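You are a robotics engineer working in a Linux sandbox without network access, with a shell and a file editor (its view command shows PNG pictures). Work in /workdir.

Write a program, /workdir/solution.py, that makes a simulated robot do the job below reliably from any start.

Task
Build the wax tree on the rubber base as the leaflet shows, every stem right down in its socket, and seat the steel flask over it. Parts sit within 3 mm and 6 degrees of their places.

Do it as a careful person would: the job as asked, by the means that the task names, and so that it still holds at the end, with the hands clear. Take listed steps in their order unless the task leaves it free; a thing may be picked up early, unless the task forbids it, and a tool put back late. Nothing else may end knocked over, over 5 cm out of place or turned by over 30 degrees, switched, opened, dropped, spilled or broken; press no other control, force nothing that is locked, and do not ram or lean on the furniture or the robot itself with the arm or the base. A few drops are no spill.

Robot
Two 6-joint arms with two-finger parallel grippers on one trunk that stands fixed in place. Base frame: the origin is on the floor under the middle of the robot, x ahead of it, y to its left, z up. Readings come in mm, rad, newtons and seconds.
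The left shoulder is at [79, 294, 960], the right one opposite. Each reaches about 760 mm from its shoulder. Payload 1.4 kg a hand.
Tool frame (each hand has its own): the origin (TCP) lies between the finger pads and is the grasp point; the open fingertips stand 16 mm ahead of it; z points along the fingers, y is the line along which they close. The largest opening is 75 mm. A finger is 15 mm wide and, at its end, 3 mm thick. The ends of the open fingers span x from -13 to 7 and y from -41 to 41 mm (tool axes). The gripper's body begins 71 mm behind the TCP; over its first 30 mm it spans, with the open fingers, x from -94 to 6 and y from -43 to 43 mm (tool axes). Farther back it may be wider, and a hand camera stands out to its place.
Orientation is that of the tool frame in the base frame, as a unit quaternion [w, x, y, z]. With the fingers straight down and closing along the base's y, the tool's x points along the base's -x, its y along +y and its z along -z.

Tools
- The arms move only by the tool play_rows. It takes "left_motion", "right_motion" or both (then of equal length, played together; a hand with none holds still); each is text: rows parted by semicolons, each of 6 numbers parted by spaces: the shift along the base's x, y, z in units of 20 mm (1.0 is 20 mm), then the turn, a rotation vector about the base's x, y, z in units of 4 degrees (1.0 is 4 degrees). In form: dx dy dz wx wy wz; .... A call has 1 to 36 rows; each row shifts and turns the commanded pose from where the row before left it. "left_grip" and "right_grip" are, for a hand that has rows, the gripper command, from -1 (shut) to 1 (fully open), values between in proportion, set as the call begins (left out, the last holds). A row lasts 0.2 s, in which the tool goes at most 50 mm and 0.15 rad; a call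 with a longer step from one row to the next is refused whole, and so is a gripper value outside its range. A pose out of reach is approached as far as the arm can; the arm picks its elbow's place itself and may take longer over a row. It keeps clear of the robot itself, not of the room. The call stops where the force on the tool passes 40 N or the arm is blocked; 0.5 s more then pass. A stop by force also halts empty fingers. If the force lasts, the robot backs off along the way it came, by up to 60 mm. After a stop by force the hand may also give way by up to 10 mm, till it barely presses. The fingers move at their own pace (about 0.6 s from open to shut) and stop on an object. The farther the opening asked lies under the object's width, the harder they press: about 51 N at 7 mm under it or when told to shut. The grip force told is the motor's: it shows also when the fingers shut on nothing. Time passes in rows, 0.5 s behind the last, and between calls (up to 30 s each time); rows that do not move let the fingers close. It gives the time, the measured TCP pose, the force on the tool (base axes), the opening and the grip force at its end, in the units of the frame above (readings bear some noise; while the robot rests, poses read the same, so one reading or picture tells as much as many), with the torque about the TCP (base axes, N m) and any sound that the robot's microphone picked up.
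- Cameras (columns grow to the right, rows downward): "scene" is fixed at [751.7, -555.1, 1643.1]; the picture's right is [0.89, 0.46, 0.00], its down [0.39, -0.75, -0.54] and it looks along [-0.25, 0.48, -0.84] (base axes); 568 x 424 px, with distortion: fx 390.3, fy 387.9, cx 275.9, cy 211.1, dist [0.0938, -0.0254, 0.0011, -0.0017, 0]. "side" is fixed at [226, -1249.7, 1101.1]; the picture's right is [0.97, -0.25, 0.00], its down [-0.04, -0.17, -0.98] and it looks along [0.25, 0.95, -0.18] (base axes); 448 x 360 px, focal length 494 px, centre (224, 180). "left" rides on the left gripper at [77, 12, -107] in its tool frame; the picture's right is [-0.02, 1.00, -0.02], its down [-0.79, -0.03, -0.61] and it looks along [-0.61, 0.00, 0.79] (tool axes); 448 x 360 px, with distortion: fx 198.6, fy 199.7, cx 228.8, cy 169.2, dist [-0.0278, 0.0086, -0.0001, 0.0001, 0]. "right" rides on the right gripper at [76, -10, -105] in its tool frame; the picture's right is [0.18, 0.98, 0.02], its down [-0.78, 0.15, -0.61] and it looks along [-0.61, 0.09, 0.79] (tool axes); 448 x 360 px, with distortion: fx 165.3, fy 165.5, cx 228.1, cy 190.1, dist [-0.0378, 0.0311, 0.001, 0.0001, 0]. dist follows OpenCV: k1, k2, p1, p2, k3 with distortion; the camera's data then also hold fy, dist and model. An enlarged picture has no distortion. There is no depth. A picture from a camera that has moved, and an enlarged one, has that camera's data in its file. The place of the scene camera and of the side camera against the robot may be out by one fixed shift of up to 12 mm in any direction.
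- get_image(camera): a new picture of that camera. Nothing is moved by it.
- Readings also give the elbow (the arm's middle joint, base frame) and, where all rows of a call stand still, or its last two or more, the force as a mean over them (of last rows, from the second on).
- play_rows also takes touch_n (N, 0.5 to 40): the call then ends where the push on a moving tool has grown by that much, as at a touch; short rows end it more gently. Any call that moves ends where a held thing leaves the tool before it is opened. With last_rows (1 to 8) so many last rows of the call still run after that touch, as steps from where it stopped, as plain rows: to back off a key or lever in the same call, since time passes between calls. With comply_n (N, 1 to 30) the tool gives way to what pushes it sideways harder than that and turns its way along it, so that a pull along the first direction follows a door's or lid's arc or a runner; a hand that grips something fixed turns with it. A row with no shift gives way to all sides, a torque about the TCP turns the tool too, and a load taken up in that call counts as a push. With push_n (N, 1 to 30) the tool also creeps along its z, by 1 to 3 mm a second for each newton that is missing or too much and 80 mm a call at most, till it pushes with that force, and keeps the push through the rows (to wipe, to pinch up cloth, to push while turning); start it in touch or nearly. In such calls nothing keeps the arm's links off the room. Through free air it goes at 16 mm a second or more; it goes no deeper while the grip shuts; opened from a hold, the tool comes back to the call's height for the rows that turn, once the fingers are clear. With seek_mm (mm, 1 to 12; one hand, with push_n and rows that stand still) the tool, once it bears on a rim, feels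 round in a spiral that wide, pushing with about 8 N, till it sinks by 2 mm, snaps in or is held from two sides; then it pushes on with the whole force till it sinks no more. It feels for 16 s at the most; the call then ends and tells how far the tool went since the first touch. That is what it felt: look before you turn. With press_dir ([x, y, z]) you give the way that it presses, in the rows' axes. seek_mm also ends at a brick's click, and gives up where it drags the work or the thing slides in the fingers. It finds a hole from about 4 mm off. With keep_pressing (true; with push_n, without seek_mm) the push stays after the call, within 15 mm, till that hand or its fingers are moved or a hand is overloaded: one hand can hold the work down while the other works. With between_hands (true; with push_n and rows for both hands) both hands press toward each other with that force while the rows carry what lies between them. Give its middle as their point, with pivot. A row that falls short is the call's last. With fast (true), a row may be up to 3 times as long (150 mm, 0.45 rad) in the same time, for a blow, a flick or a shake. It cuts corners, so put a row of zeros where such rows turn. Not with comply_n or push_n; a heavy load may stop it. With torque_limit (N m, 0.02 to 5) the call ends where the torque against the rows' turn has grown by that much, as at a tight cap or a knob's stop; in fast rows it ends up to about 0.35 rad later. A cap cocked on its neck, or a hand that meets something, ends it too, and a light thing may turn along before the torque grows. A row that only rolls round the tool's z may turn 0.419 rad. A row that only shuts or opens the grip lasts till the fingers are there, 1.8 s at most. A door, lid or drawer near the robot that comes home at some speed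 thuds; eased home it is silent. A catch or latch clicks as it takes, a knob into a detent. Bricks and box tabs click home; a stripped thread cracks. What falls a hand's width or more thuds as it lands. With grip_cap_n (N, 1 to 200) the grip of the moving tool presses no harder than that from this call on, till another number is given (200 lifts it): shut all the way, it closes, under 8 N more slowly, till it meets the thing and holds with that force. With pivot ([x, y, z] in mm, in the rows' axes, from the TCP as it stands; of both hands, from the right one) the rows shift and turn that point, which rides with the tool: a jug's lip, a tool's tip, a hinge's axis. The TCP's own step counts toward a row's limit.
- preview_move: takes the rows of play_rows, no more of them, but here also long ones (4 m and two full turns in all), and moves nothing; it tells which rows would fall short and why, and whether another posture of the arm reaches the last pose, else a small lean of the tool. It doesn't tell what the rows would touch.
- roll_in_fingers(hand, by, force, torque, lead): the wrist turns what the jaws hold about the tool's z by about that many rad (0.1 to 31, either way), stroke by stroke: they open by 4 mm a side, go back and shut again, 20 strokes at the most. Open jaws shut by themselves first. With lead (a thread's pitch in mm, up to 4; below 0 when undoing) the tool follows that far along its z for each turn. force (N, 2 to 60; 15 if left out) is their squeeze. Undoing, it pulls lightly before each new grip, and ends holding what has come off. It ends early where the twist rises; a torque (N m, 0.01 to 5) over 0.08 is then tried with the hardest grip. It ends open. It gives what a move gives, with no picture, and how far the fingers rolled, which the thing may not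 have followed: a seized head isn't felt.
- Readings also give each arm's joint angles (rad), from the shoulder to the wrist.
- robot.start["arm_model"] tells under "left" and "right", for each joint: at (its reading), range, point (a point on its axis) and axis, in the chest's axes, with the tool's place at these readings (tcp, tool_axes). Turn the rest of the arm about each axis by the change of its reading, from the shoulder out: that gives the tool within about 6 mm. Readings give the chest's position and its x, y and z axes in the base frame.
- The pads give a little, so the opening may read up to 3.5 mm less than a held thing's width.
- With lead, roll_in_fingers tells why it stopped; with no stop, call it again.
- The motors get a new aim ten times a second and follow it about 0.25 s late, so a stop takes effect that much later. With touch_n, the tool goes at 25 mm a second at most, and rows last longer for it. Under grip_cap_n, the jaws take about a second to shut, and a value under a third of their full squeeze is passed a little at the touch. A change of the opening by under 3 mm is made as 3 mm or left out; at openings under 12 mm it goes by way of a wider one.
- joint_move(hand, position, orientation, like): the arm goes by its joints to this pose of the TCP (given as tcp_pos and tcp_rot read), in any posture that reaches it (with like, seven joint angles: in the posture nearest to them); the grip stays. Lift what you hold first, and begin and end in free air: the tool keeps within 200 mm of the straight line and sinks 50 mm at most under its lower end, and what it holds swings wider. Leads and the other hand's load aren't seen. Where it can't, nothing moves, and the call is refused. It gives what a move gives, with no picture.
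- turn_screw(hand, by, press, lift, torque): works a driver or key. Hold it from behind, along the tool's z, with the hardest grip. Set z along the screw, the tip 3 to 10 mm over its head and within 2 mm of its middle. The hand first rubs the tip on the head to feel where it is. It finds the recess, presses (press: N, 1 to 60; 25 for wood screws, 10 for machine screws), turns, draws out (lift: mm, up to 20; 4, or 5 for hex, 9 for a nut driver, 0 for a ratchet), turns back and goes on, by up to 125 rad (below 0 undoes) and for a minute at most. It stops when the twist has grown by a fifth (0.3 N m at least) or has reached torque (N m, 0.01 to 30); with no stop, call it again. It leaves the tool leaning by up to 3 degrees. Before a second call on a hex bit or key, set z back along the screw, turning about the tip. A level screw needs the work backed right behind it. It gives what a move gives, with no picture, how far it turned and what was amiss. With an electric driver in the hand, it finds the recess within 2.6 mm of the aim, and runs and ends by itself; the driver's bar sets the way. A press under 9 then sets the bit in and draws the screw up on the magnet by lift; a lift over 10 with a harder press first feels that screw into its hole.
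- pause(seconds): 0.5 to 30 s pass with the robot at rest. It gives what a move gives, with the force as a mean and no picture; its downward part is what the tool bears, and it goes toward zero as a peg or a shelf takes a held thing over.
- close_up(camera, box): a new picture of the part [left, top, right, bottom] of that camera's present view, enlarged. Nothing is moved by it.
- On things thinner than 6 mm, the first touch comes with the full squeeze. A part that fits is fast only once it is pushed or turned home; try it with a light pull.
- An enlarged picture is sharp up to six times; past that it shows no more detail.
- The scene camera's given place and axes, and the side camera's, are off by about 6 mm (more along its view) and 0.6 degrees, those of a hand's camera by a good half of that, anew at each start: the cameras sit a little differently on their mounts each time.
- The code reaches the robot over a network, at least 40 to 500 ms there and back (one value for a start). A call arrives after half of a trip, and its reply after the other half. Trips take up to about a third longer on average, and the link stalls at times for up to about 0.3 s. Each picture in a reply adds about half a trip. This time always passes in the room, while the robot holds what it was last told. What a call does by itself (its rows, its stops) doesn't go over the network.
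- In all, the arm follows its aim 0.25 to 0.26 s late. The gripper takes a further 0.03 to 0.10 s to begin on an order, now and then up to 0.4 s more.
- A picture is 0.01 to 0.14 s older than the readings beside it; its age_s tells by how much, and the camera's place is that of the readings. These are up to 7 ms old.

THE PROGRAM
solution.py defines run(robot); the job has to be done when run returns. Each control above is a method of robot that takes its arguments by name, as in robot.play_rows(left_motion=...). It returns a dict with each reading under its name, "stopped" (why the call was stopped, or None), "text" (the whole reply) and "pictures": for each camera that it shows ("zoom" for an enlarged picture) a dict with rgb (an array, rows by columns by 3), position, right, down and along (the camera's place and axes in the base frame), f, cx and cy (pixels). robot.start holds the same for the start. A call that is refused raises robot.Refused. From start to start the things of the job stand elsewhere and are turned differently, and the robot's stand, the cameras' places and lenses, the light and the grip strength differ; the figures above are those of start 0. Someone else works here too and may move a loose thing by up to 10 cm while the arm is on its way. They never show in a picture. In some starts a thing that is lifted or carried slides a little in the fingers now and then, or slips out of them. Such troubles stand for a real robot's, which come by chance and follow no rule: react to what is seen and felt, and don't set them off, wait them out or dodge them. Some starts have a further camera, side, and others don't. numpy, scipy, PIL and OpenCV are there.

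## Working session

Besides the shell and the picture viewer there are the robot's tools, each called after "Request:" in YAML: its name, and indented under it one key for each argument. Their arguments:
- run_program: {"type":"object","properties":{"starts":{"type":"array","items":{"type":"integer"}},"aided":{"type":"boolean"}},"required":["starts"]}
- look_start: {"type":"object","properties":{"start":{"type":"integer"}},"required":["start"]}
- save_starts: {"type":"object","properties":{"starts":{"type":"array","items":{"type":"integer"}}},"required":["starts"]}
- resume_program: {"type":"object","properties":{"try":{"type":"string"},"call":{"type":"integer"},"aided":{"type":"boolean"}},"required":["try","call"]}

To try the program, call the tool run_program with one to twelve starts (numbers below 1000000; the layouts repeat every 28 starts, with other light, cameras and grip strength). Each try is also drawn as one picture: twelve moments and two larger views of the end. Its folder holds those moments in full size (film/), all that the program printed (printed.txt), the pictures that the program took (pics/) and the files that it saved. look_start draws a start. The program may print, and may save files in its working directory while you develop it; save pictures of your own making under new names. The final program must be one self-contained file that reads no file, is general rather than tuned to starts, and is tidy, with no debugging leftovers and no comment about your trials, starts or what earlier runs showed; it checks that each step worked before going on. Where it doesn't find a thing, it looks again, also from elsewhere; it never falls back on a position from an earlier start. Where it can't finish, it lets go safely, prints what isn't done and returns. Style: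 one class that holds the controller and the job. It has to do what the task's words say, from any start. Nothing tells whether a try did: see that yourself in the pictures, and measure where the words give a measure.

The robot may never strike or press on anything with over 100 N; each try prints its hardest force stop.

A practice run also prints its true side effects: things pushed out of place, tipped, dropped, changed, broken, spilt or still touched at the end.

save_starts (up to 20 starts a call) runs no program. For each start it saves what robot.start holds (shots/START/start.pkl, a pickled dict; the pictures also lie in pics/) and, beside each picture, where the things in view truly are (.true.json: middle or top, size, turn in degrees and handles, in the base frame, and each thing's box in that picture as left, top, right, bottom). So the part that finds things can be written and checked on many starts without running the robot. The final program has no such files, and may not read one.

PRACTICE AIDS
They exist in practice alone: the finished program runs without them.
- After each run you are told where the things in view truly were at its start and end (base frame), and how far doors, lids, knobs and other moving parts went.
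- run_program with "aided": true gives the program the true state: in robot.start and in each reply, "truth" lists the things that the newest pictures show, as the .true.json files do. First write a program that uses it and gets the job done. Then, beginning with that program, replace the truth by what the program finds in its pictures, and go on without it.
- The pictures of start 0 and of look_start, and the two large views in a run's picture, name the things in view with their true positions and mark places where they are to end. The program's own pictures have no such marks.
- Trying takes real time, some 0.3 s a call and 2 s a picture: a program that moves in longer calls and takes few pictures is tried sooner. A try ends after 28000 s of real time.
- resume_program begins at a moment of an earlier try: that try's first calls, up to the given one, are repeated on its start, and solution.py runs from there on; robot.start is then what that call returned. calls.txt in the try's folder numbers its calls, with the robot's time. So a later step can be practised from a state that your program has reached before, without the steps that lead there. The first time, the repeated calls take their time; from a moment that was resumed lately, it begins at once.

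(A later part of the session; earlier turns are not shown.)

```bash
cd /workdir && cat src/d_arm.py
```

```text
# ---------------------------------------------------------------- the arms
# Joints are counted here as: heading, three pitches (down is positive), swing, roll; all 0 with the arm stretched ahead.

AXES = np.array([Z, Y, Y, Y, Z, X])
JOINT_OFFSET = np.array([0.012, 0.015, 0.015, 0.03, 0.03, 0.05])  # how far the joints may be from their readings
JOINT_DRIFT = np.array([0.002, 0.006, 0.006, 0.006, 0.006, 0.006])  # how much that changes over a radian of travel
JOINT_PLAY = np.array([0.003, 0.0015, 0.0015, 0.004, 0.005, 0.006])  # how much of it is new after each move
BALL = mesh(lathe([(0.5, -0.9), (1, -0.35), (1, 0.35), (0.5, 0.9)], 7))
PALM = np.array([(-94, -43, -101), (6, 43, -71)])
PALM_SHAPE = mesh(cuboid(*PALM))
PALM_STUDS = studs(PALM_SHAPE, 22)
FINGER_STUDS = np.vstack([points[(points[:, 2] > low) & (points[:, 2] <= high)] for points, low, high in
                          ((studs(fingers(20), 5), -2, 17), (studs(fingers(20), 10), -30, -2), (studs(fingers(20), 20), -72, -30))])
FINE_STUDS = studs(fingers(20), 3)[studs(fingers(20), 3)[:, 2] > -35]
GRAZE = np.interp(np.r_[FINGER_STUDS[:, 2], PALM_STUDS[:, 2]], (-40, 5), (0, 4))  # fingertips may come nearer to the bench
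TRAVEL_PACE = 32.0
STANDOFF = 35.0
OPEN_TO_LEAVE = 13.0
PASSING_COST = 7.0  # of passing a part from hand to hand
RELAY_COST = 38.0  # of setting it down and fetching it anew
RUN_UP = np.array([0.012, 0.014, 0.014, 0.02, 0.02, 0.02])  # travel after which a joint has forgotten how it stood
DETOURS = np.random.default_rng(0).normal(0, RUN_UP, (3000, 6))


def describe_arm(name, start):
    """An arm's link lengths, joint limits and bulk, from the robot's own data."""
    model, moving = start["arm_model"][name], [0, 1, 3, 4, 5, 6]
    chest = start["chest position"][2] * Z
    points, axes = np.array(model["point"])[moving] + chest, unit(np.array(model["axis"])[moving])
    tool = pose(Rotation.from_matrix(np.transpose(model["tool_axes"])).as_matrix(), model["tcp"] + chest)
    wrist = points[5] + axes[5] * (axes[5] @ (points[4] - points[5]))
    foot = np.r_[points[0, :2], points[1, 2]]
    arm = Record(name=name, foot=foot, wrist=apply(inverse(tool), wrist),
                 lengths=np.linalg.norm(np.diff([foot, *points[1:4], wrist], axis=0), axis=1))
    arm.flange = turn(90 * DEG * Y) @ shift(-arm.wrist)
    q = joints(arm, tool)
    sign = np.sign(np.einsum("kij,kj,ki->k", links(arm, q)[:6, :3, :3], AXES, axes))
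    arm.limits = np.sort(q + sign * (np.array(model["range"]).T - model["at"])[:, moving], axis=0)
    arm.mount = inverse(tool_pose(start, name)) @ camera_pose(start["pictures"][name])
    camera = apply(arm.mount, -14 * Z)
    balls = ([(1, x * X, 45) for x in np.linspace(0, arm.lengths[1], 6)]
             + [(2, k * arm.lengths[2] * X + (1 - k) * 55 * Z, 36) for k in np.linspace(0, 1, 8)]
             + [(3, arm.lengths[3] * k * X + z * Z, 36) for k, z in ((0.5, 0), (1, 0), (1, 50))]
             + [(6, np.array([-44, 0, -125]), 33), (6, camera, 18)]
             + [(6, camera * [k, k, 1], 10) for k in (0, 0.2, 0.4, 0.6, 0.8)])
    arm.ball_links, arm.ball_points, arm.ball_radii = map(np.array, zip(*balls))
    return arm


def tool_pose(reply, name):
    return pose(Rotation.from_quat(np.roll(reply[f"{name}_tcp_rot"], -1)).as_matrix(), reply[f"{name}_tcp_pos"])


def camera_pose(picture):
    axes = np.transpose([picture["right"], picture["down"], picture["along"]])
    return pose(Rotation.from_matrix(axes).as_matrix(), picture["position"])


def links(arm, q):
    """The frames of the six joints and of the tool, for one posture or for many."""
    T, frames = np.eye(4), []
    for k, offset in enumerate([arm.foot, *np.outer(arm.lengths, X), 0 * X]):
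        K, angle = np.pad(skew(AXES[k]), (0, 1)), q[..., k, None, None]
        T = T @ (shift(offset) + np.sin(angle) * K + (1 - np.cos(angle)) * (K @ K))
        frames.append(T)
    return np.stack(frames + [T @ arm.flange], axis=-3)


def tool_at(arm, q):
    return links(arm, q)[..., 6, :, :]


def tool_motion(arm, q):
    """How the tool is nudged by each joint."""
    frames = links(arm, q)
    frames = inverse(frames[6]) @ frames[:6]
    axes = np.einsum("kij,kj->ki", frames[:, :3, :3], AXES)
    return np.c_[np.cross(frames[:, :3, 3], axes), axes].T


def bend(arm, out, up, pitch):
    """The three pitch joints that bring the fourth joint so far out and up from the shoulder."""
    upper, lower = arm.lengths[1:3]
    cosine = (out ** 2 + up ** 2 - upper ** 2 - lower ** 2) / (2 * upper * lower)
    elbow = np.arccos(np.clip(cosine, -1, 1)) - np.maximum(cosine - 1, 0)
    shoulder = np.arctan2(-up, out) - np.arctan2(lower * np.sin(elbow), upper + lower * np.cos(elbow))
    return shoulder, elbow, pitch - shoulder - elbow


def joints(arm, T):
    """The posture for one tool pose or for many. Out of reach, it lies outside the joints' limits."""
    x, y, z = np.moveaxis(T[..., :3, :3] @ arm.wrist + T[..., :3, 3] - arm.foot, -1, 0)
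    heading = np.arctan2(y, x)
    c, s = np.cos(heading)[..., None], np.sin(heading)[..., None]
    ahead, aside, above = c * T[..., 0, :3] + s * T[..., 1, :3], c * T[..., 1, :3] - s * T[..., 0, :3], T[..., 2, :3]
    pitch = np.arctan2(-above[..., 2], ahead[..., 2])
    top = np.sin(pitch)[..., None] * ahead + np.cos(pitch)[..., None] * above
    pitches = bend(arm, np.hypot(x, y) - arm.lengths[0] - arm.lengths[3] * np.cos(pitch), z + arm.lengths[3] * np.sin(pitch), pitch)
    return np.stack([heading, *pitches, np.arcsin(np.clip(aside[..., 2], -1, 1)), np.arctan2(top[..., 1], -top[..., 0])], axis=-1)


def leeway(arm, q):
    """How far (rad) a posture keeps from the joints' limits, from a stretched elbow and from a folded wrist."""
    return np.minimum(q - arm.limits[0] - [0, 0, 0.12, 0, 0.25, 0], arm.limits[1] - q - [0, 0, 0.3, 0, 0.25, 0]).min(-1)


def bulk(arm, q, narrow, wide):
    """The room that an arm takes in each of several postures while its fingers move between two openings."""
    frames = links(arm, np.atleast_2d(q))
    carriers = frames[:, arm.ball_links]
    balls = np.einsum("nkij,kj->nki", carriers[..., :3, :3], arm.ball_points) + carriers[..., :3, 3]
    narrow, wide = (np.broadcast_to(width, len(frames))[:, None] for width in (narrow, wide))
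    return Record(T=frames[:, 6], balls=balls, radii=arm.ball_radii, narrow=narrow, wide=wide)


def hand_studs(body):
    """Points on the fingers and the palm."""
    side = np.r_[np.sign(FINGER_STUDS[:, 1]), np.zeros(len(PALM_STUDS))]
    return apply(body.T, np.vstack([FINGER_STUDS, PALM_STUDS]) + (side * (body.wide / 2 - 10))[..., None] * Y)


def box_distance(dx, dy, dz):
    outside = np.sqrt(np.maximum(dx, 0) ** 2 + np.maximum(dy, 0) ** 2 + np.maximum(dz, 0) ** 2)
    return outside + np.minimum(np.maximum(np.maximum(dx, dy), dz), 0)


def hand_distance(body, points, which=slice(None)):
    """Distance of each point from the fingers and the palm, for each posture."""
    x, y, z = np.moveaxis(apply(inverse(body.T[which]), points), -1, 0)
    y, least, thickness = np.abs(y), np.interp(z, FINGER[:, 0], FINGER[:, 1]), np.interp(z, FINGER[:, 0], FINGER[:, 2])
    finger = box_distance(np.maximum(0.77 * (least - x), x - 7),
                          np.maximum(body.narrow[which] / 2 - y, y - body.wide[which] / 2 - thickness), np.maximum(z - 16, -71 - z))
    return np.minimum(finger, box_distance(*[np.maximum(low - v, v - high) for v, low, high in zip((x, y, z), *PALM)]))


def open_hand(T, width, opening):
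    """Hands at poses T whose fingers move between a width and that much more."""
    return Record(T=T, narrow=np.reshape(width, (-1, 1)), wide=np.reshape(width + opening, (-1, 1)))


@functools.lru_cache
def own_costs(kind):
    """What each grip costs by itself. It is no good if more of the hand than its pads touches the part."""
    grips = kind.grips
    room = hand_distance(open_hand(grips.T, grips.width + 9, grips.opening - 9), studs(kind.shape, kind.shape.radius / 12)).min(1)
    return grips.cost + np.where(room > 1.2, 3 / np.clip(room, 1, 3), np.inf)


def passing_costs(giver, kind, held, width, opening):
    """What it costs the other hand, for each twin of each grip, to take over a part that a hand holds like this."""
    tools = (held @ kind.twins[:, None] @ kind.grips.T).reshape(-1, 4, 4)
    cost = np.where((tools[:, 2, 2] < 0.5) & ~np.resize(kind.grips.rough, len(tools)), np.resize(own_costs(kind), len(tools)), np.inf)
    points = [FINE_STUDS + np.sign(FINE_STUDS) * Y * (span / 2 - 10) for span in (width, width + opening)]
    points = np.vstack(points + [hand_studs(open_hand(np.eye(4), width, 0))[0]])
    for back, stride, weight in ((0, 9, 0), (0, 1, 12), (12, 1, 4)):
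        live = np.isfinite(cost)
        poses = tools[live] @ shift(-back * Z)
        taker = open_hand(poses, *[np.resize(span, len(live))[live] for span in (kind.grips.width, kind.grips.opening)])
        room = hand_distance(taker, points[::stride]).min(1)
        for body, owner in ((taker, giver), (open_hand(inverse(poses), width, opening), giver.other)):
            carried = owner.ball_links == 6
            room = np.minimum(room, (hand_distance(body, owner.ball_points[carried]) - owner.ball_radii[carried] - 6).min(1))
        cost[live] += np.where(room > 1, weight / np.clip(room, 1, 10), np.inf)
    return cost.reshape(len(kind.twins), -1)


@functools.cache
def passing_table(giver, kind, k):
    return passing_costs(giver, kind, inverse(kind.grips.T[k]), kind.grips.width[k], min(kind.grips.opening[k], OPEN_TO_LEAVE)).min(0)


def held_grip(arm):
    """The grip that a hand has on its load just now."""
    return Record(T=inverse(arm.load.T)[None], width=arm.width, rough=arm.grip.rough)


def arm_distance(body, points):
    """Distance of the arm's links and of its camera from the nearest of some points, for each posture."""
    return (KDTree(points).query(body.balls, distance_upper_bound=120)[0] - body.radii).min(1)


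def arms_distance(body, rival):
    """Distance between an arm in each of its postures and the other arm in any of its postures."""
    guard = body.radii + np.where(np.arange(len(body.radii)) < 14, 30, 6)
    centres, radii = rival.balls.reshape(-1, 3), np.tile(guard, len(rival.balls))
    between_balls = np.linalg.norm(body.balls[:, :, None] - centres, axis=-1) - (body.radii + guard)[:, None] / 2
    from_hand = KDTree(hand_studs(rival).reshape(-1, 3)).query(body.balls, distance_upper_bound=150)[0] - guard
    return np.minimum((np.minimum(between_balls.min(1), hand_distance(body, centres)) - radii).min(1), from_hand.min(1))


def trunk_distance(body):
    """Distance of an arm's wrist and hand from the robot's trunk and from its own upper arm."""
    centres = np.concatenate([body.balls[:, 14:], apply(body.T, [(0, 0, -15), (-44, 0, -75)])], axis=1)
    beam = np.hypot(np.maximum(centres[..., 0] - 165, 0), np.maximum(centres[..., 2] - 950, 0))
    own = (np.linalg.norm(centres[:, :, None] - body.balls[:, None, :8], axis=-1) - body.radii[:8]).min(2)
    return (np.minimum(np.minimum(beam, own), centres[..., 0] - 50) - np.r_[body.radii[14:], 45, 70]).min(1)


def lookouts(arm, random):
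    """Many postures from which an arm's camera might watch, with the camera's pose in each."""
    heading, out, up, pitch, swing, roll = random.uniform([-1.4, 80, -130, -0.3, -1.2, -1.9], [1.4, 480, 330, 2.1, 1.2, 1.9], (16000, 6)).T
    q = np.stack([heading, *bend(arm, out, up, pitch), swing, roll], axis=-1)
    q = q[leeway(arm, q) > 0.12]
    q = q[trunk_distance(bulk(arm, q, 0, 75)) > 25]
    return Record(q=q, eye=tool_at(arm, q) @ arm.mount)


def raised(arm, q, height, drawn_in):
    """A posture with the tool lifted to at least some height and drawn toward the shoulder."""
    frames = links(arm, q)
    x, y, up = frames[3, :3, 3] - frames[1, :3, 3]
    up += max(height - frames[6, 2, 3], 0)
    longest = max(np.linalg.norm(frames[3, :3, 3] - frames[1, :3, 3]), 0.98 * arm.lengths[1:3].sum())
    out = min(max(np.hypot(x, y) - drawn_in, min(np.hypot(x, y), 150)), np.sqrt(max(longest ** 2 - up ** 2, 0)))
    return np.clip(np.r_[q[0], bend(arm, out, up, q[1:4].sum()), q[4:]], arm.limits[0] + 0.08, arm.limits[1] - 0.08)


def run_up_for(arm, T, way):
    """Where the joints start from to come to T against way: each travels far enough to forget how it stood."""
    q = joints(arm, T)
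    straight = joints(arm, shift(way) @ T) - q
    starts = np.sign(straight + DETOURS) * np.maximum(np.abs(straight + DETOURS), RUN_UP)
    return starts[np.linalg.norm((starts - straight) @ tool_motion(arm, q).T * [1, 1, 1, 70, 70, 70], axis=1).argmin()]


def eased_path(arm, stops, pace):
    """Postures, one a row, that lead through some stops and slow down at each. pace is in mm a row."""
    path = [stops[0]]
    for a, b in itertools.pairwise(stops):
        poses = tool_at(arm, np.linspace(a, b, 9))
        length = 8 * max(max(distance, 280 * angle) for distance, angle in map(gap, poses, poses[1:]))
        share = np.linspace(0, 1, int(np.ceil(1.5 * (length - 0.1) / pace)) + 1)[1:, None]
        path += list(a + (b - a) * share ** 2 * (3 - 2 * share))


def straight_path(arm, A, B, pace):
    """Postures, one a row, that take the tool straight from A to B."""
    distance, angle = gap(A, B)
    rows = int(max(distance, 150 * angle) / pace) + 1
    return joints(arm, np.array([between(A, B, (row + 1) / rows) for row in range(rows)]))


# ---------------------------------------------------------------- the bench

BENCH_HEIGHT = 740.0  # where the search for the bench's top begins
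HANDY_PLACE = 380 * X  # where both arms work with ease
CELL = 5.0
LEVELS = np.r_[0, RACK_HEIGHT, 40:361:20]  # heights at which the room over the bench is charted
BENCH_GRID = np.stack(np.meshgrid(np.arange(100, 1000, CELL), np.arange(-750, 750, CELL), [0.0], indexing="ij"), axis=-1)[:, :, 0]


def cells(points):
    """Index into the bench's maps for each point."""
    index = np.rint((points[..., :2] - BENCH_GRID[0, 0, :2]) / CELL).astype(int)
    return tuple(np.moveaxis(np.clip(index, 0, np.array(BENCH_GRID.shape[:2]) - 1), -1, 0))



def beyond_front_edge(bare):
    """The cells between the robot and the bench."""
    outline = cv2.fillConvexPoly(np.zeros(bare.shape, np.uint8), cv2.convexHull(np.argwhere(bare)[:, ::-1]), 1)
    columns = np.flatnonzero(outline.any(0))
    front = outline.argmax(0)[columns]
    slant = np.median(front[20:] - front[:-20]) / 20
    return np.arange(len(bare))[:, None] < np.median(front - slant * columns) + slant * np.arange(bare.shape[1]) + 3
```

Request:
run_program:
  starts: [14,8,13,6,10]

```text
start 14: the program ran to its end; ended at 1717 s after 1002 calls; force stops 0; side effects: none; picture: runs/029_start14/film.png
truly, at the start (base frame, mm): rubber sprue base middle [418.0, 10.0, 745.0], turned -54.0 degrees; square wax sprue middle [561.0, -162.0, 802.0], turned 125.0 degrees; wax sprue hub middle [261.0, -162.0, 751.0], turned -144.0 degrees; signet ring pattern middle [259.0, 140.0, 737.0], turned 47.0 degrees; signet ring pattern middle [584.0, 129.0, 737.0], turned 165.0 degrees; signet ring pattern middle [255.0, 71.0, 737.0], turned 24.0 degrees; signet ring pattern middle [564.0, 345.0, 737.0], turned 70.0 degrees; wax sprue hub middle [507.0, -110.0, 751.0], turned 178.0 degrees; wide band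 pattern middle [502.0, 252.0, 758.0], turned -84.0 degrees; wide band pattern middle [502.0, 208.0, 758.0], turned 168.0 degrees; wide band pattern middle [503.0, 164.0, 758.0], turned -157.0 degrees; wide band pattern middle [451.0, 163.0, 758.0], turned -31.0 degrees; wax sprue hub middle [437.0, -154.0, 751.0], turned -101.0 degrees; solitaire pattern middle [501.0, 296.0, 759.0], turned 36.0 degrees; solitaire pattern middle [449.0, 295.0, 759.0], turned 76.0 degrees; solitaire pattern middle [450.0, 251.0, 759.0], turned -70.0 degrees
truly, at the end (base frame, mm): rubber sprue base middle [372.0, 37.0, 745.0], turned -46.0 degrees; square wax sprue middle [372.0, 37.0, 800.0], turned -136.0 degrees; wax sprue hub middle [372.0, 37.0, 840.0], turned -46.0 degrees; signet ring pattern middle [388.0, 21.0, 777.0], turned -46.0 degrees; signet ring pattern middle [388.0, 53.0, 777.0], turned -136.0 degrees; signet ring pattern middle [355.0, 21.0, 777.0], turned 44.0 degrees; signet ring pattern middle [356.0, 53.0, 777.0], turned 134.0 degrees; wax sprue hub middle [372.0, 37.0, 773.0], turned -136.0 degrees; wide band pattern middle [357.0, 53.0, 810.0], turned -46.0 degrees; wide band pattern middle [388.0, 52.0, 810.0], turned -136.0 degrees; wide band pattern middle [387.0, 21.0, 810.0], turned 134.0 degrees; wide band pattern middle [356.0, 22.0, 810.0], turned -136.0 degrees; wax sprue hub middle [372.0, 37.0, 806.0], turned -136.0 degrees; solitaire pattern middle [388.0, 52.0, 844.0], turned 44.0 degrees; solitaire pattern middle [356.0, 53.0, 844.0], turned -46.0 degrees; solitaire pattern middle [357.0, 21.0, 844.0], turned -136.0 degrees
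seated 17 calls 1002 time 1909 wait 1721

start 8: the program ran to its end; ended at 1498 s after 962 calls; force stops 0; side effects: tree wide3 is still touched; picture: runs/029_start8/film.png
truly, at the start (base frame, mm): rubber sprue base middle [401.0, -113.0, 753.0], turned -24.0 degrees; square wax sprue middle [441.0, -312.0, 811.0], turned 134.0 degrees; wax sprue hub middle [496.0, -392.0, 759.0], turned -97.0 degrees; signet ring pattern middle [348.0, 31.0, 746.0], turned 113.0 degrees; signet ring pattern middle [471.0, 276.0, 746.0], turned -98.0 degrees; signet ring pattern middle [314.0, 192.0, 746.0], turned 40.0 degrees; signet ring pattern middle [613.0, 218.0, 746.0], turned -82.0 degrees; wax sprue hub middle [286.0, -228.0, 759.0], turned -90.0 degrees; wide band pattern middle [514.0, 164.0, 767.0], turned -140.0 degrees; wide band pattern middle [552.0, 28.0, 767.0], turned 26.0 degrees; wide band pattern middle [505.0, 77.0, 767.0], turned 130.0 degrees; wide band pattern middle [561.0, 115.0, 767.0], turned 10.0 degrees; wax sprue hub middle [545.0, -89.0, 759.0], turned 45.0 degrees; solitaire pattern middle [566.0, 159.0, 767.0], turned -66.0 degrees; solitaire pattern middle [501.0, 33.0, 767.0], turned 74.0 degrees; solitaire pattern middle [557.0, 71.0, 767.0], turned 96.0 degrees
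truly, at the end (base frame, mm): rubber sprue base middle [389.0, -45.0, 753.0], turned -46.0 degrees; square wax sprue middle [472.0, -130.0, 772.0], turned 45.0 degrees; wax sprue hub middle [496.0, -392.0, 759.0], turned -97.0 degrees; signet ring pattern middle [465.0, -97.0, 748.0], turned 125.0 degrees; signet ring pattern middle [447.0, -106.0, 758.0], turned 135.0 degrees; signet ring pattern middle [450.0, -108.0, 797.0], turned 134.0 degrees; signet ring pattern middle [444.0, -150.0, 746.0], turned 26.0 degrees; wax sprue hub middle [444.0, -102.0, 778.0], turned 137.0 degrees; wide band pattern middle [488.0, -117.0, 759.0], turned -97.0 degrees; wide band pattern middle [493.0, -153.0, 753.0], turned -43.0 degrees; wide band pattern middle [461.0, -149.0, 758.0], turned 16.0 degrees; wide band pattern middle [380.0, -42.0, 854.0], turned -25.0 degrees; wax sprue hub middle [471.0, -129.0, 772.0], turned 45.0 degrees; solitaire pattern middle [562.0, 160.0, 767.0], turned -65.0 degrees; solitaire pattern middle [496.0, 35.0, 767.0], turned 73.0 degrees; solitaire pattern middle [552.0, 73.0, 767.0], turned 95.0 degrees
KeyError: 'gave up'
seated 10 calls 962 time 1644 wait 1470

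start 13: the program ran to its end; ended at 1608 s after 1369 calls; force stops 0; side effects: none; picture: runs/029_start13/film.png
truly, at the start (base frame, mm): rubber sprue base middle [335.0, -91.0, 753.0], turned -17.0 degrees; square wax sprue middle [504.0, -250.0, 810.0], turned 169.0 degrees; wax sprue hub middle [319.0, -245.0, 759.0], turned -127.0 degrees; signet ring pattern middle [324.0, 232.0, 745.0], turned -134.0 degrees; signet ring pattern middle [337.0, 38.0, 745.0], turned -139.0 degrees; signet ring pattern middle [492.0, -97.0, 745.0], turned -31.0 degrees; signet ring pattern middle [329.0, 105.0, 745.0], turned -48.0 degrees; wax sprue hub middle [476.0, -176.0, 759.0], turned 88.0 degrees; wide band pattern middle [542.0, 92.0, 766.0], turned 59.0 degrees; wide band pattern middle [485.0, 131.0, 766.0], turned 176.0 degrees; wide band pattern middle [490.0, 87.0, 766.0], turned -87.0 degrees; wide band pattern middle [546.0, 49.0, 766.0], turned 140.0 degrees; wax sprue hub middle [243.0, -239.0, 759.0], turned -107.0 degrees; solitaire pattern middle [495.0, 43.0, 767.0], turned 145.0 degrees; solitaire pattern middle [537.0, 136.0, 767.0], turned 16.0 degrees; solitaire pattern middle [481.0, 174.0, 767.0], turned 135.0 degrees
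truly, at the end (base frame, mm): rubber sprue base middle [335.0, -57.0, 753.0], turned 42.0 degrees; square wax sprue middle [488.0, -135.0, 802.0], turned 59.0 degrees; wax sprue hub middle [236.0, -136.0, 756.0], turned -47.0 degrees; signet ring pattern middle [332.0, -89.0, 782.0], turned -17.0 degrees; signet ring pattern middle [309.0, -82.0, 767.0], turned 44.0 degrees; signet ring pattern middle [325.0, -66.0, 800.0], turned -136.0 degrees; signet ring pattern middle [302.0, -58.0, 782.0], turned 104.0 degrees; wax sprue hub middle [321.0, -70.0, 780.0], turned 44.0 degrees; wide band pattern middle [208.0, -114.0, 746.0], turned 161.0 degrees; wide band pattern middle [164.0, -218.0, 753.0], turned -140.0 degrees; wide band pattern middle [270.0, -171.0, 746.0], turned 164.0 degrees; wide band pattern middle [263.0, -111.0, 750.0], turned 7.0 degrees; wax sprue hub middle [453.0, -100.0, 759.0], turned 120.0 degrees; solitaire pattern middle [491.0, 42.0, 767.0], turned 145.0 degrees; solitaire pattern middle [534.0, 135.0, 767.0], turned 16.0 degrees; solitaire pattern middle [478.0, 174.0, 767.0], turned 134.0 degrees
KeyError: 'gave up'
seated 10 calls 1369 time 1779 wait 1553

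start 6: the program ran to its end; ended at 1984 s after 1410 calls; force stops 1, the hardest at 108 N; side effects: none; picture: runs/029_start6/film.png
truly, at the start (base frame, mm): rubber sprue base middle [499.0, 33.0, 747.0], turned -162.0 degrees; square wax sprue middle [460.0, -134.0, 804.0], turned -56.0 degrees; wax sprue hub middle [333.0, 69.0, 753.0], turned -119.0 degrees; signet ring pattern middle [616.0, 139.0, 740.0], turned 74.0 degrees; signet ring pattern middle [647.0, 217.0, 740.0], turned -80.0 degrees; signet ring pattern middle [661.0, 304.0, 740.0], turned 101.0 degrees; signet ring pattern middle [536.0, -65.0, 740.0], turned -92.0 degrees; wax sprue hub middle [443.0, -336.0, 753.0], turned 93.0 degrees; wide band pattern middle [483.0, 268.0, 761.0], turned -89.0 degrees; wide band pattern middle [432.0, 261.0, 761.0], turned -60.0 degrees; wide band pattern middle [489.0, 224.0, 761.0], turned 58.0 degrees; wide band pattern middle [443.0, 173.0, 761.0], turned 91.0 degrees; wax sprue hub middle [388.0, -35.0, 753.0], turned -127.0 degrees; solitaire pattern middle [477.0, 311.0, 761.0], turned 37.0 degrees; solitaire pattern middle [426.0, 304.0, 761.0], turned 81.0 degrees; solitaire pattern middle [438.0, 217.0, 761.0], turned -170.0 degrees
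truly, at the end (base frame, mm): rubber sprue base middle [343.0, -124.0, 747.0], turned 141.0 degrees; square wax sprue middle [343.0, -124.0, 802.0], turned -39.0 degrees; wax sprue hub middle [343.0, -125.0, 809.0], turned -129.0 degrees; signet ring pattern middle [329.0, -142.0, 780.0], turned 51.0 degrees; signet ring pattern middle [361.0, -139.0, 780.0], turned -39.0 degrees; signet ring pattern middle [326.0, -110.0, 780.0], turned 141.0 degrees; signet ring pattern middle [357.0, -107.0, 780.0], turned -129.0 degrees; wax sprue hub middle [344.0, -124.0, 843.0], turned -129.0 degrees; wide band pattern middle [326.0, -111.0, 813.0], turned -39.0 degrees; wide band pattern middle [329.0, -141.0, 813.0], turned -129.0 degrees; wide band pattern middle [356.0, -107.0, 813.0], turned 52.0 degrees; wide band pattern middle [360.0, -138.0, 813.0], turned -39.0 degrees; wax sprue hub middle [343.0, -125.0, 775.0], turned -129.0 degrees; solitaire pattern middle [357.0, -107.0, 847.0], turned 51.0 degrees; solitaire pattern middle [680.0, 679.0, 738.0], turned 163.0 degrees; solitaire pattern middle [326.0, -111.0, 847.0], turned 141.0 degrees
KeyError: 'gave up'
seated 14 calls 1410 time 2617 wait 2375

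start 10: the program ran to its end; ended at 2236 s after 1203 calls; force stops 0; side effects: tree wide2 is still touched; picture: runs/029_start10/film.png
truly, at the start (base frame, mm): rubber sprue base middle [414.0, 42.0, 753.0], turned 84.0 degrees; square wax sprue middle [563.0, -114.0, 810.0], turned -132.0 degrees; wax sprue hub middle [689.0, 25.0, 759.0], turned -104.0 degrees; signet ring pattern middle [634.0, -31.0, 745.0], turned -143.0 degrees; signet ring pattern middle [410.0, 212.0, 745.0], turned -81.0 degrees; signet ring pattern middle [386.0, -84.0, 745.0], turned -171.0 degrees; signet ring pattern middle [562.0, 11.0, 745.0], turned -163.0 degrees; wax sprue hub middle [386.0, -321.0, 759.0], turned -96.0 degrees; wide band pattern middle [544.0, 298.0, 766.0], turned -47.0 degrees; wide band pattern middle [534.0, 256.0, 766.0], turned -140.0 degrees; wide band pattern middle [584.0, 243.0, 766.0], turned 57.0 degrees; wide band pattern middle [513.0, 170.0, 766.0], turned 83.0 degrees; wax sprue hub middle [356.0, -196.0, 759.0], turned -130.0 degrees; solitaire pattern middle [523.0, 213.0, 767.0], turned -101.0 degrees; solitaire pattern middle [595.0, 286.0, 767.0], turned 141.0 degrees; solitaire pattern middle [574.0, 200.0, 767.0], turned 9.0 degrees
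truly, at the end (base frame, mm): rubber sprue base middle [384.0, 67.0, 753.0], turned 54.0 degrees; square wax sprue middle [384.0, 67.0, 808.0], turned -36.0 degrees; wax sprue hub middle [689.0, 25.0, 759.0], turned -104.0 degrees; signet ring pattern middle [366.0, 80.0, 785.0], turned 144.0 degrees; signet ring pattern middle [398.0, 85.0, 785.0], turned -126.0 degrees; signet ring pattern middle [371.0, 48.0, 785.0], turned 54.0 degrees; signet ring pattern middle [403.0, 54.0, 785.0], turned 144.0 degrees; wax sprue hub middle [384.0, 67.0, 815.0], turned -36.0 degrees; wide band pattern middle [367.0, 80.0, 818.0], turned -36.0 degrees; wide band pattern middle [397.0, 84.0, 818.0], turned -126.0 degrees; wide band pattern middle [541.0, 252.0, 957.0], turned 66.0 degrees; wide band pattern middle [372.0, 49.0, 819.0], turned -90.0 degrees; wax sprue hub middle [384.0, 67.0, 781.0], turned -126.0 degrees; solitaire pattern middle [522.0, 212.0, 767.0], turned -101.0 degrees; solitaire pattern middle [594.0, 286.0, 767.0], turned 141.0 degrees; solitaire pattern middle [573.0, 200.0, 767.0], turned 9.0 degrees
KeyError: 'gave up'
seated 10 calls 1203 time 2635 wait 2369
```

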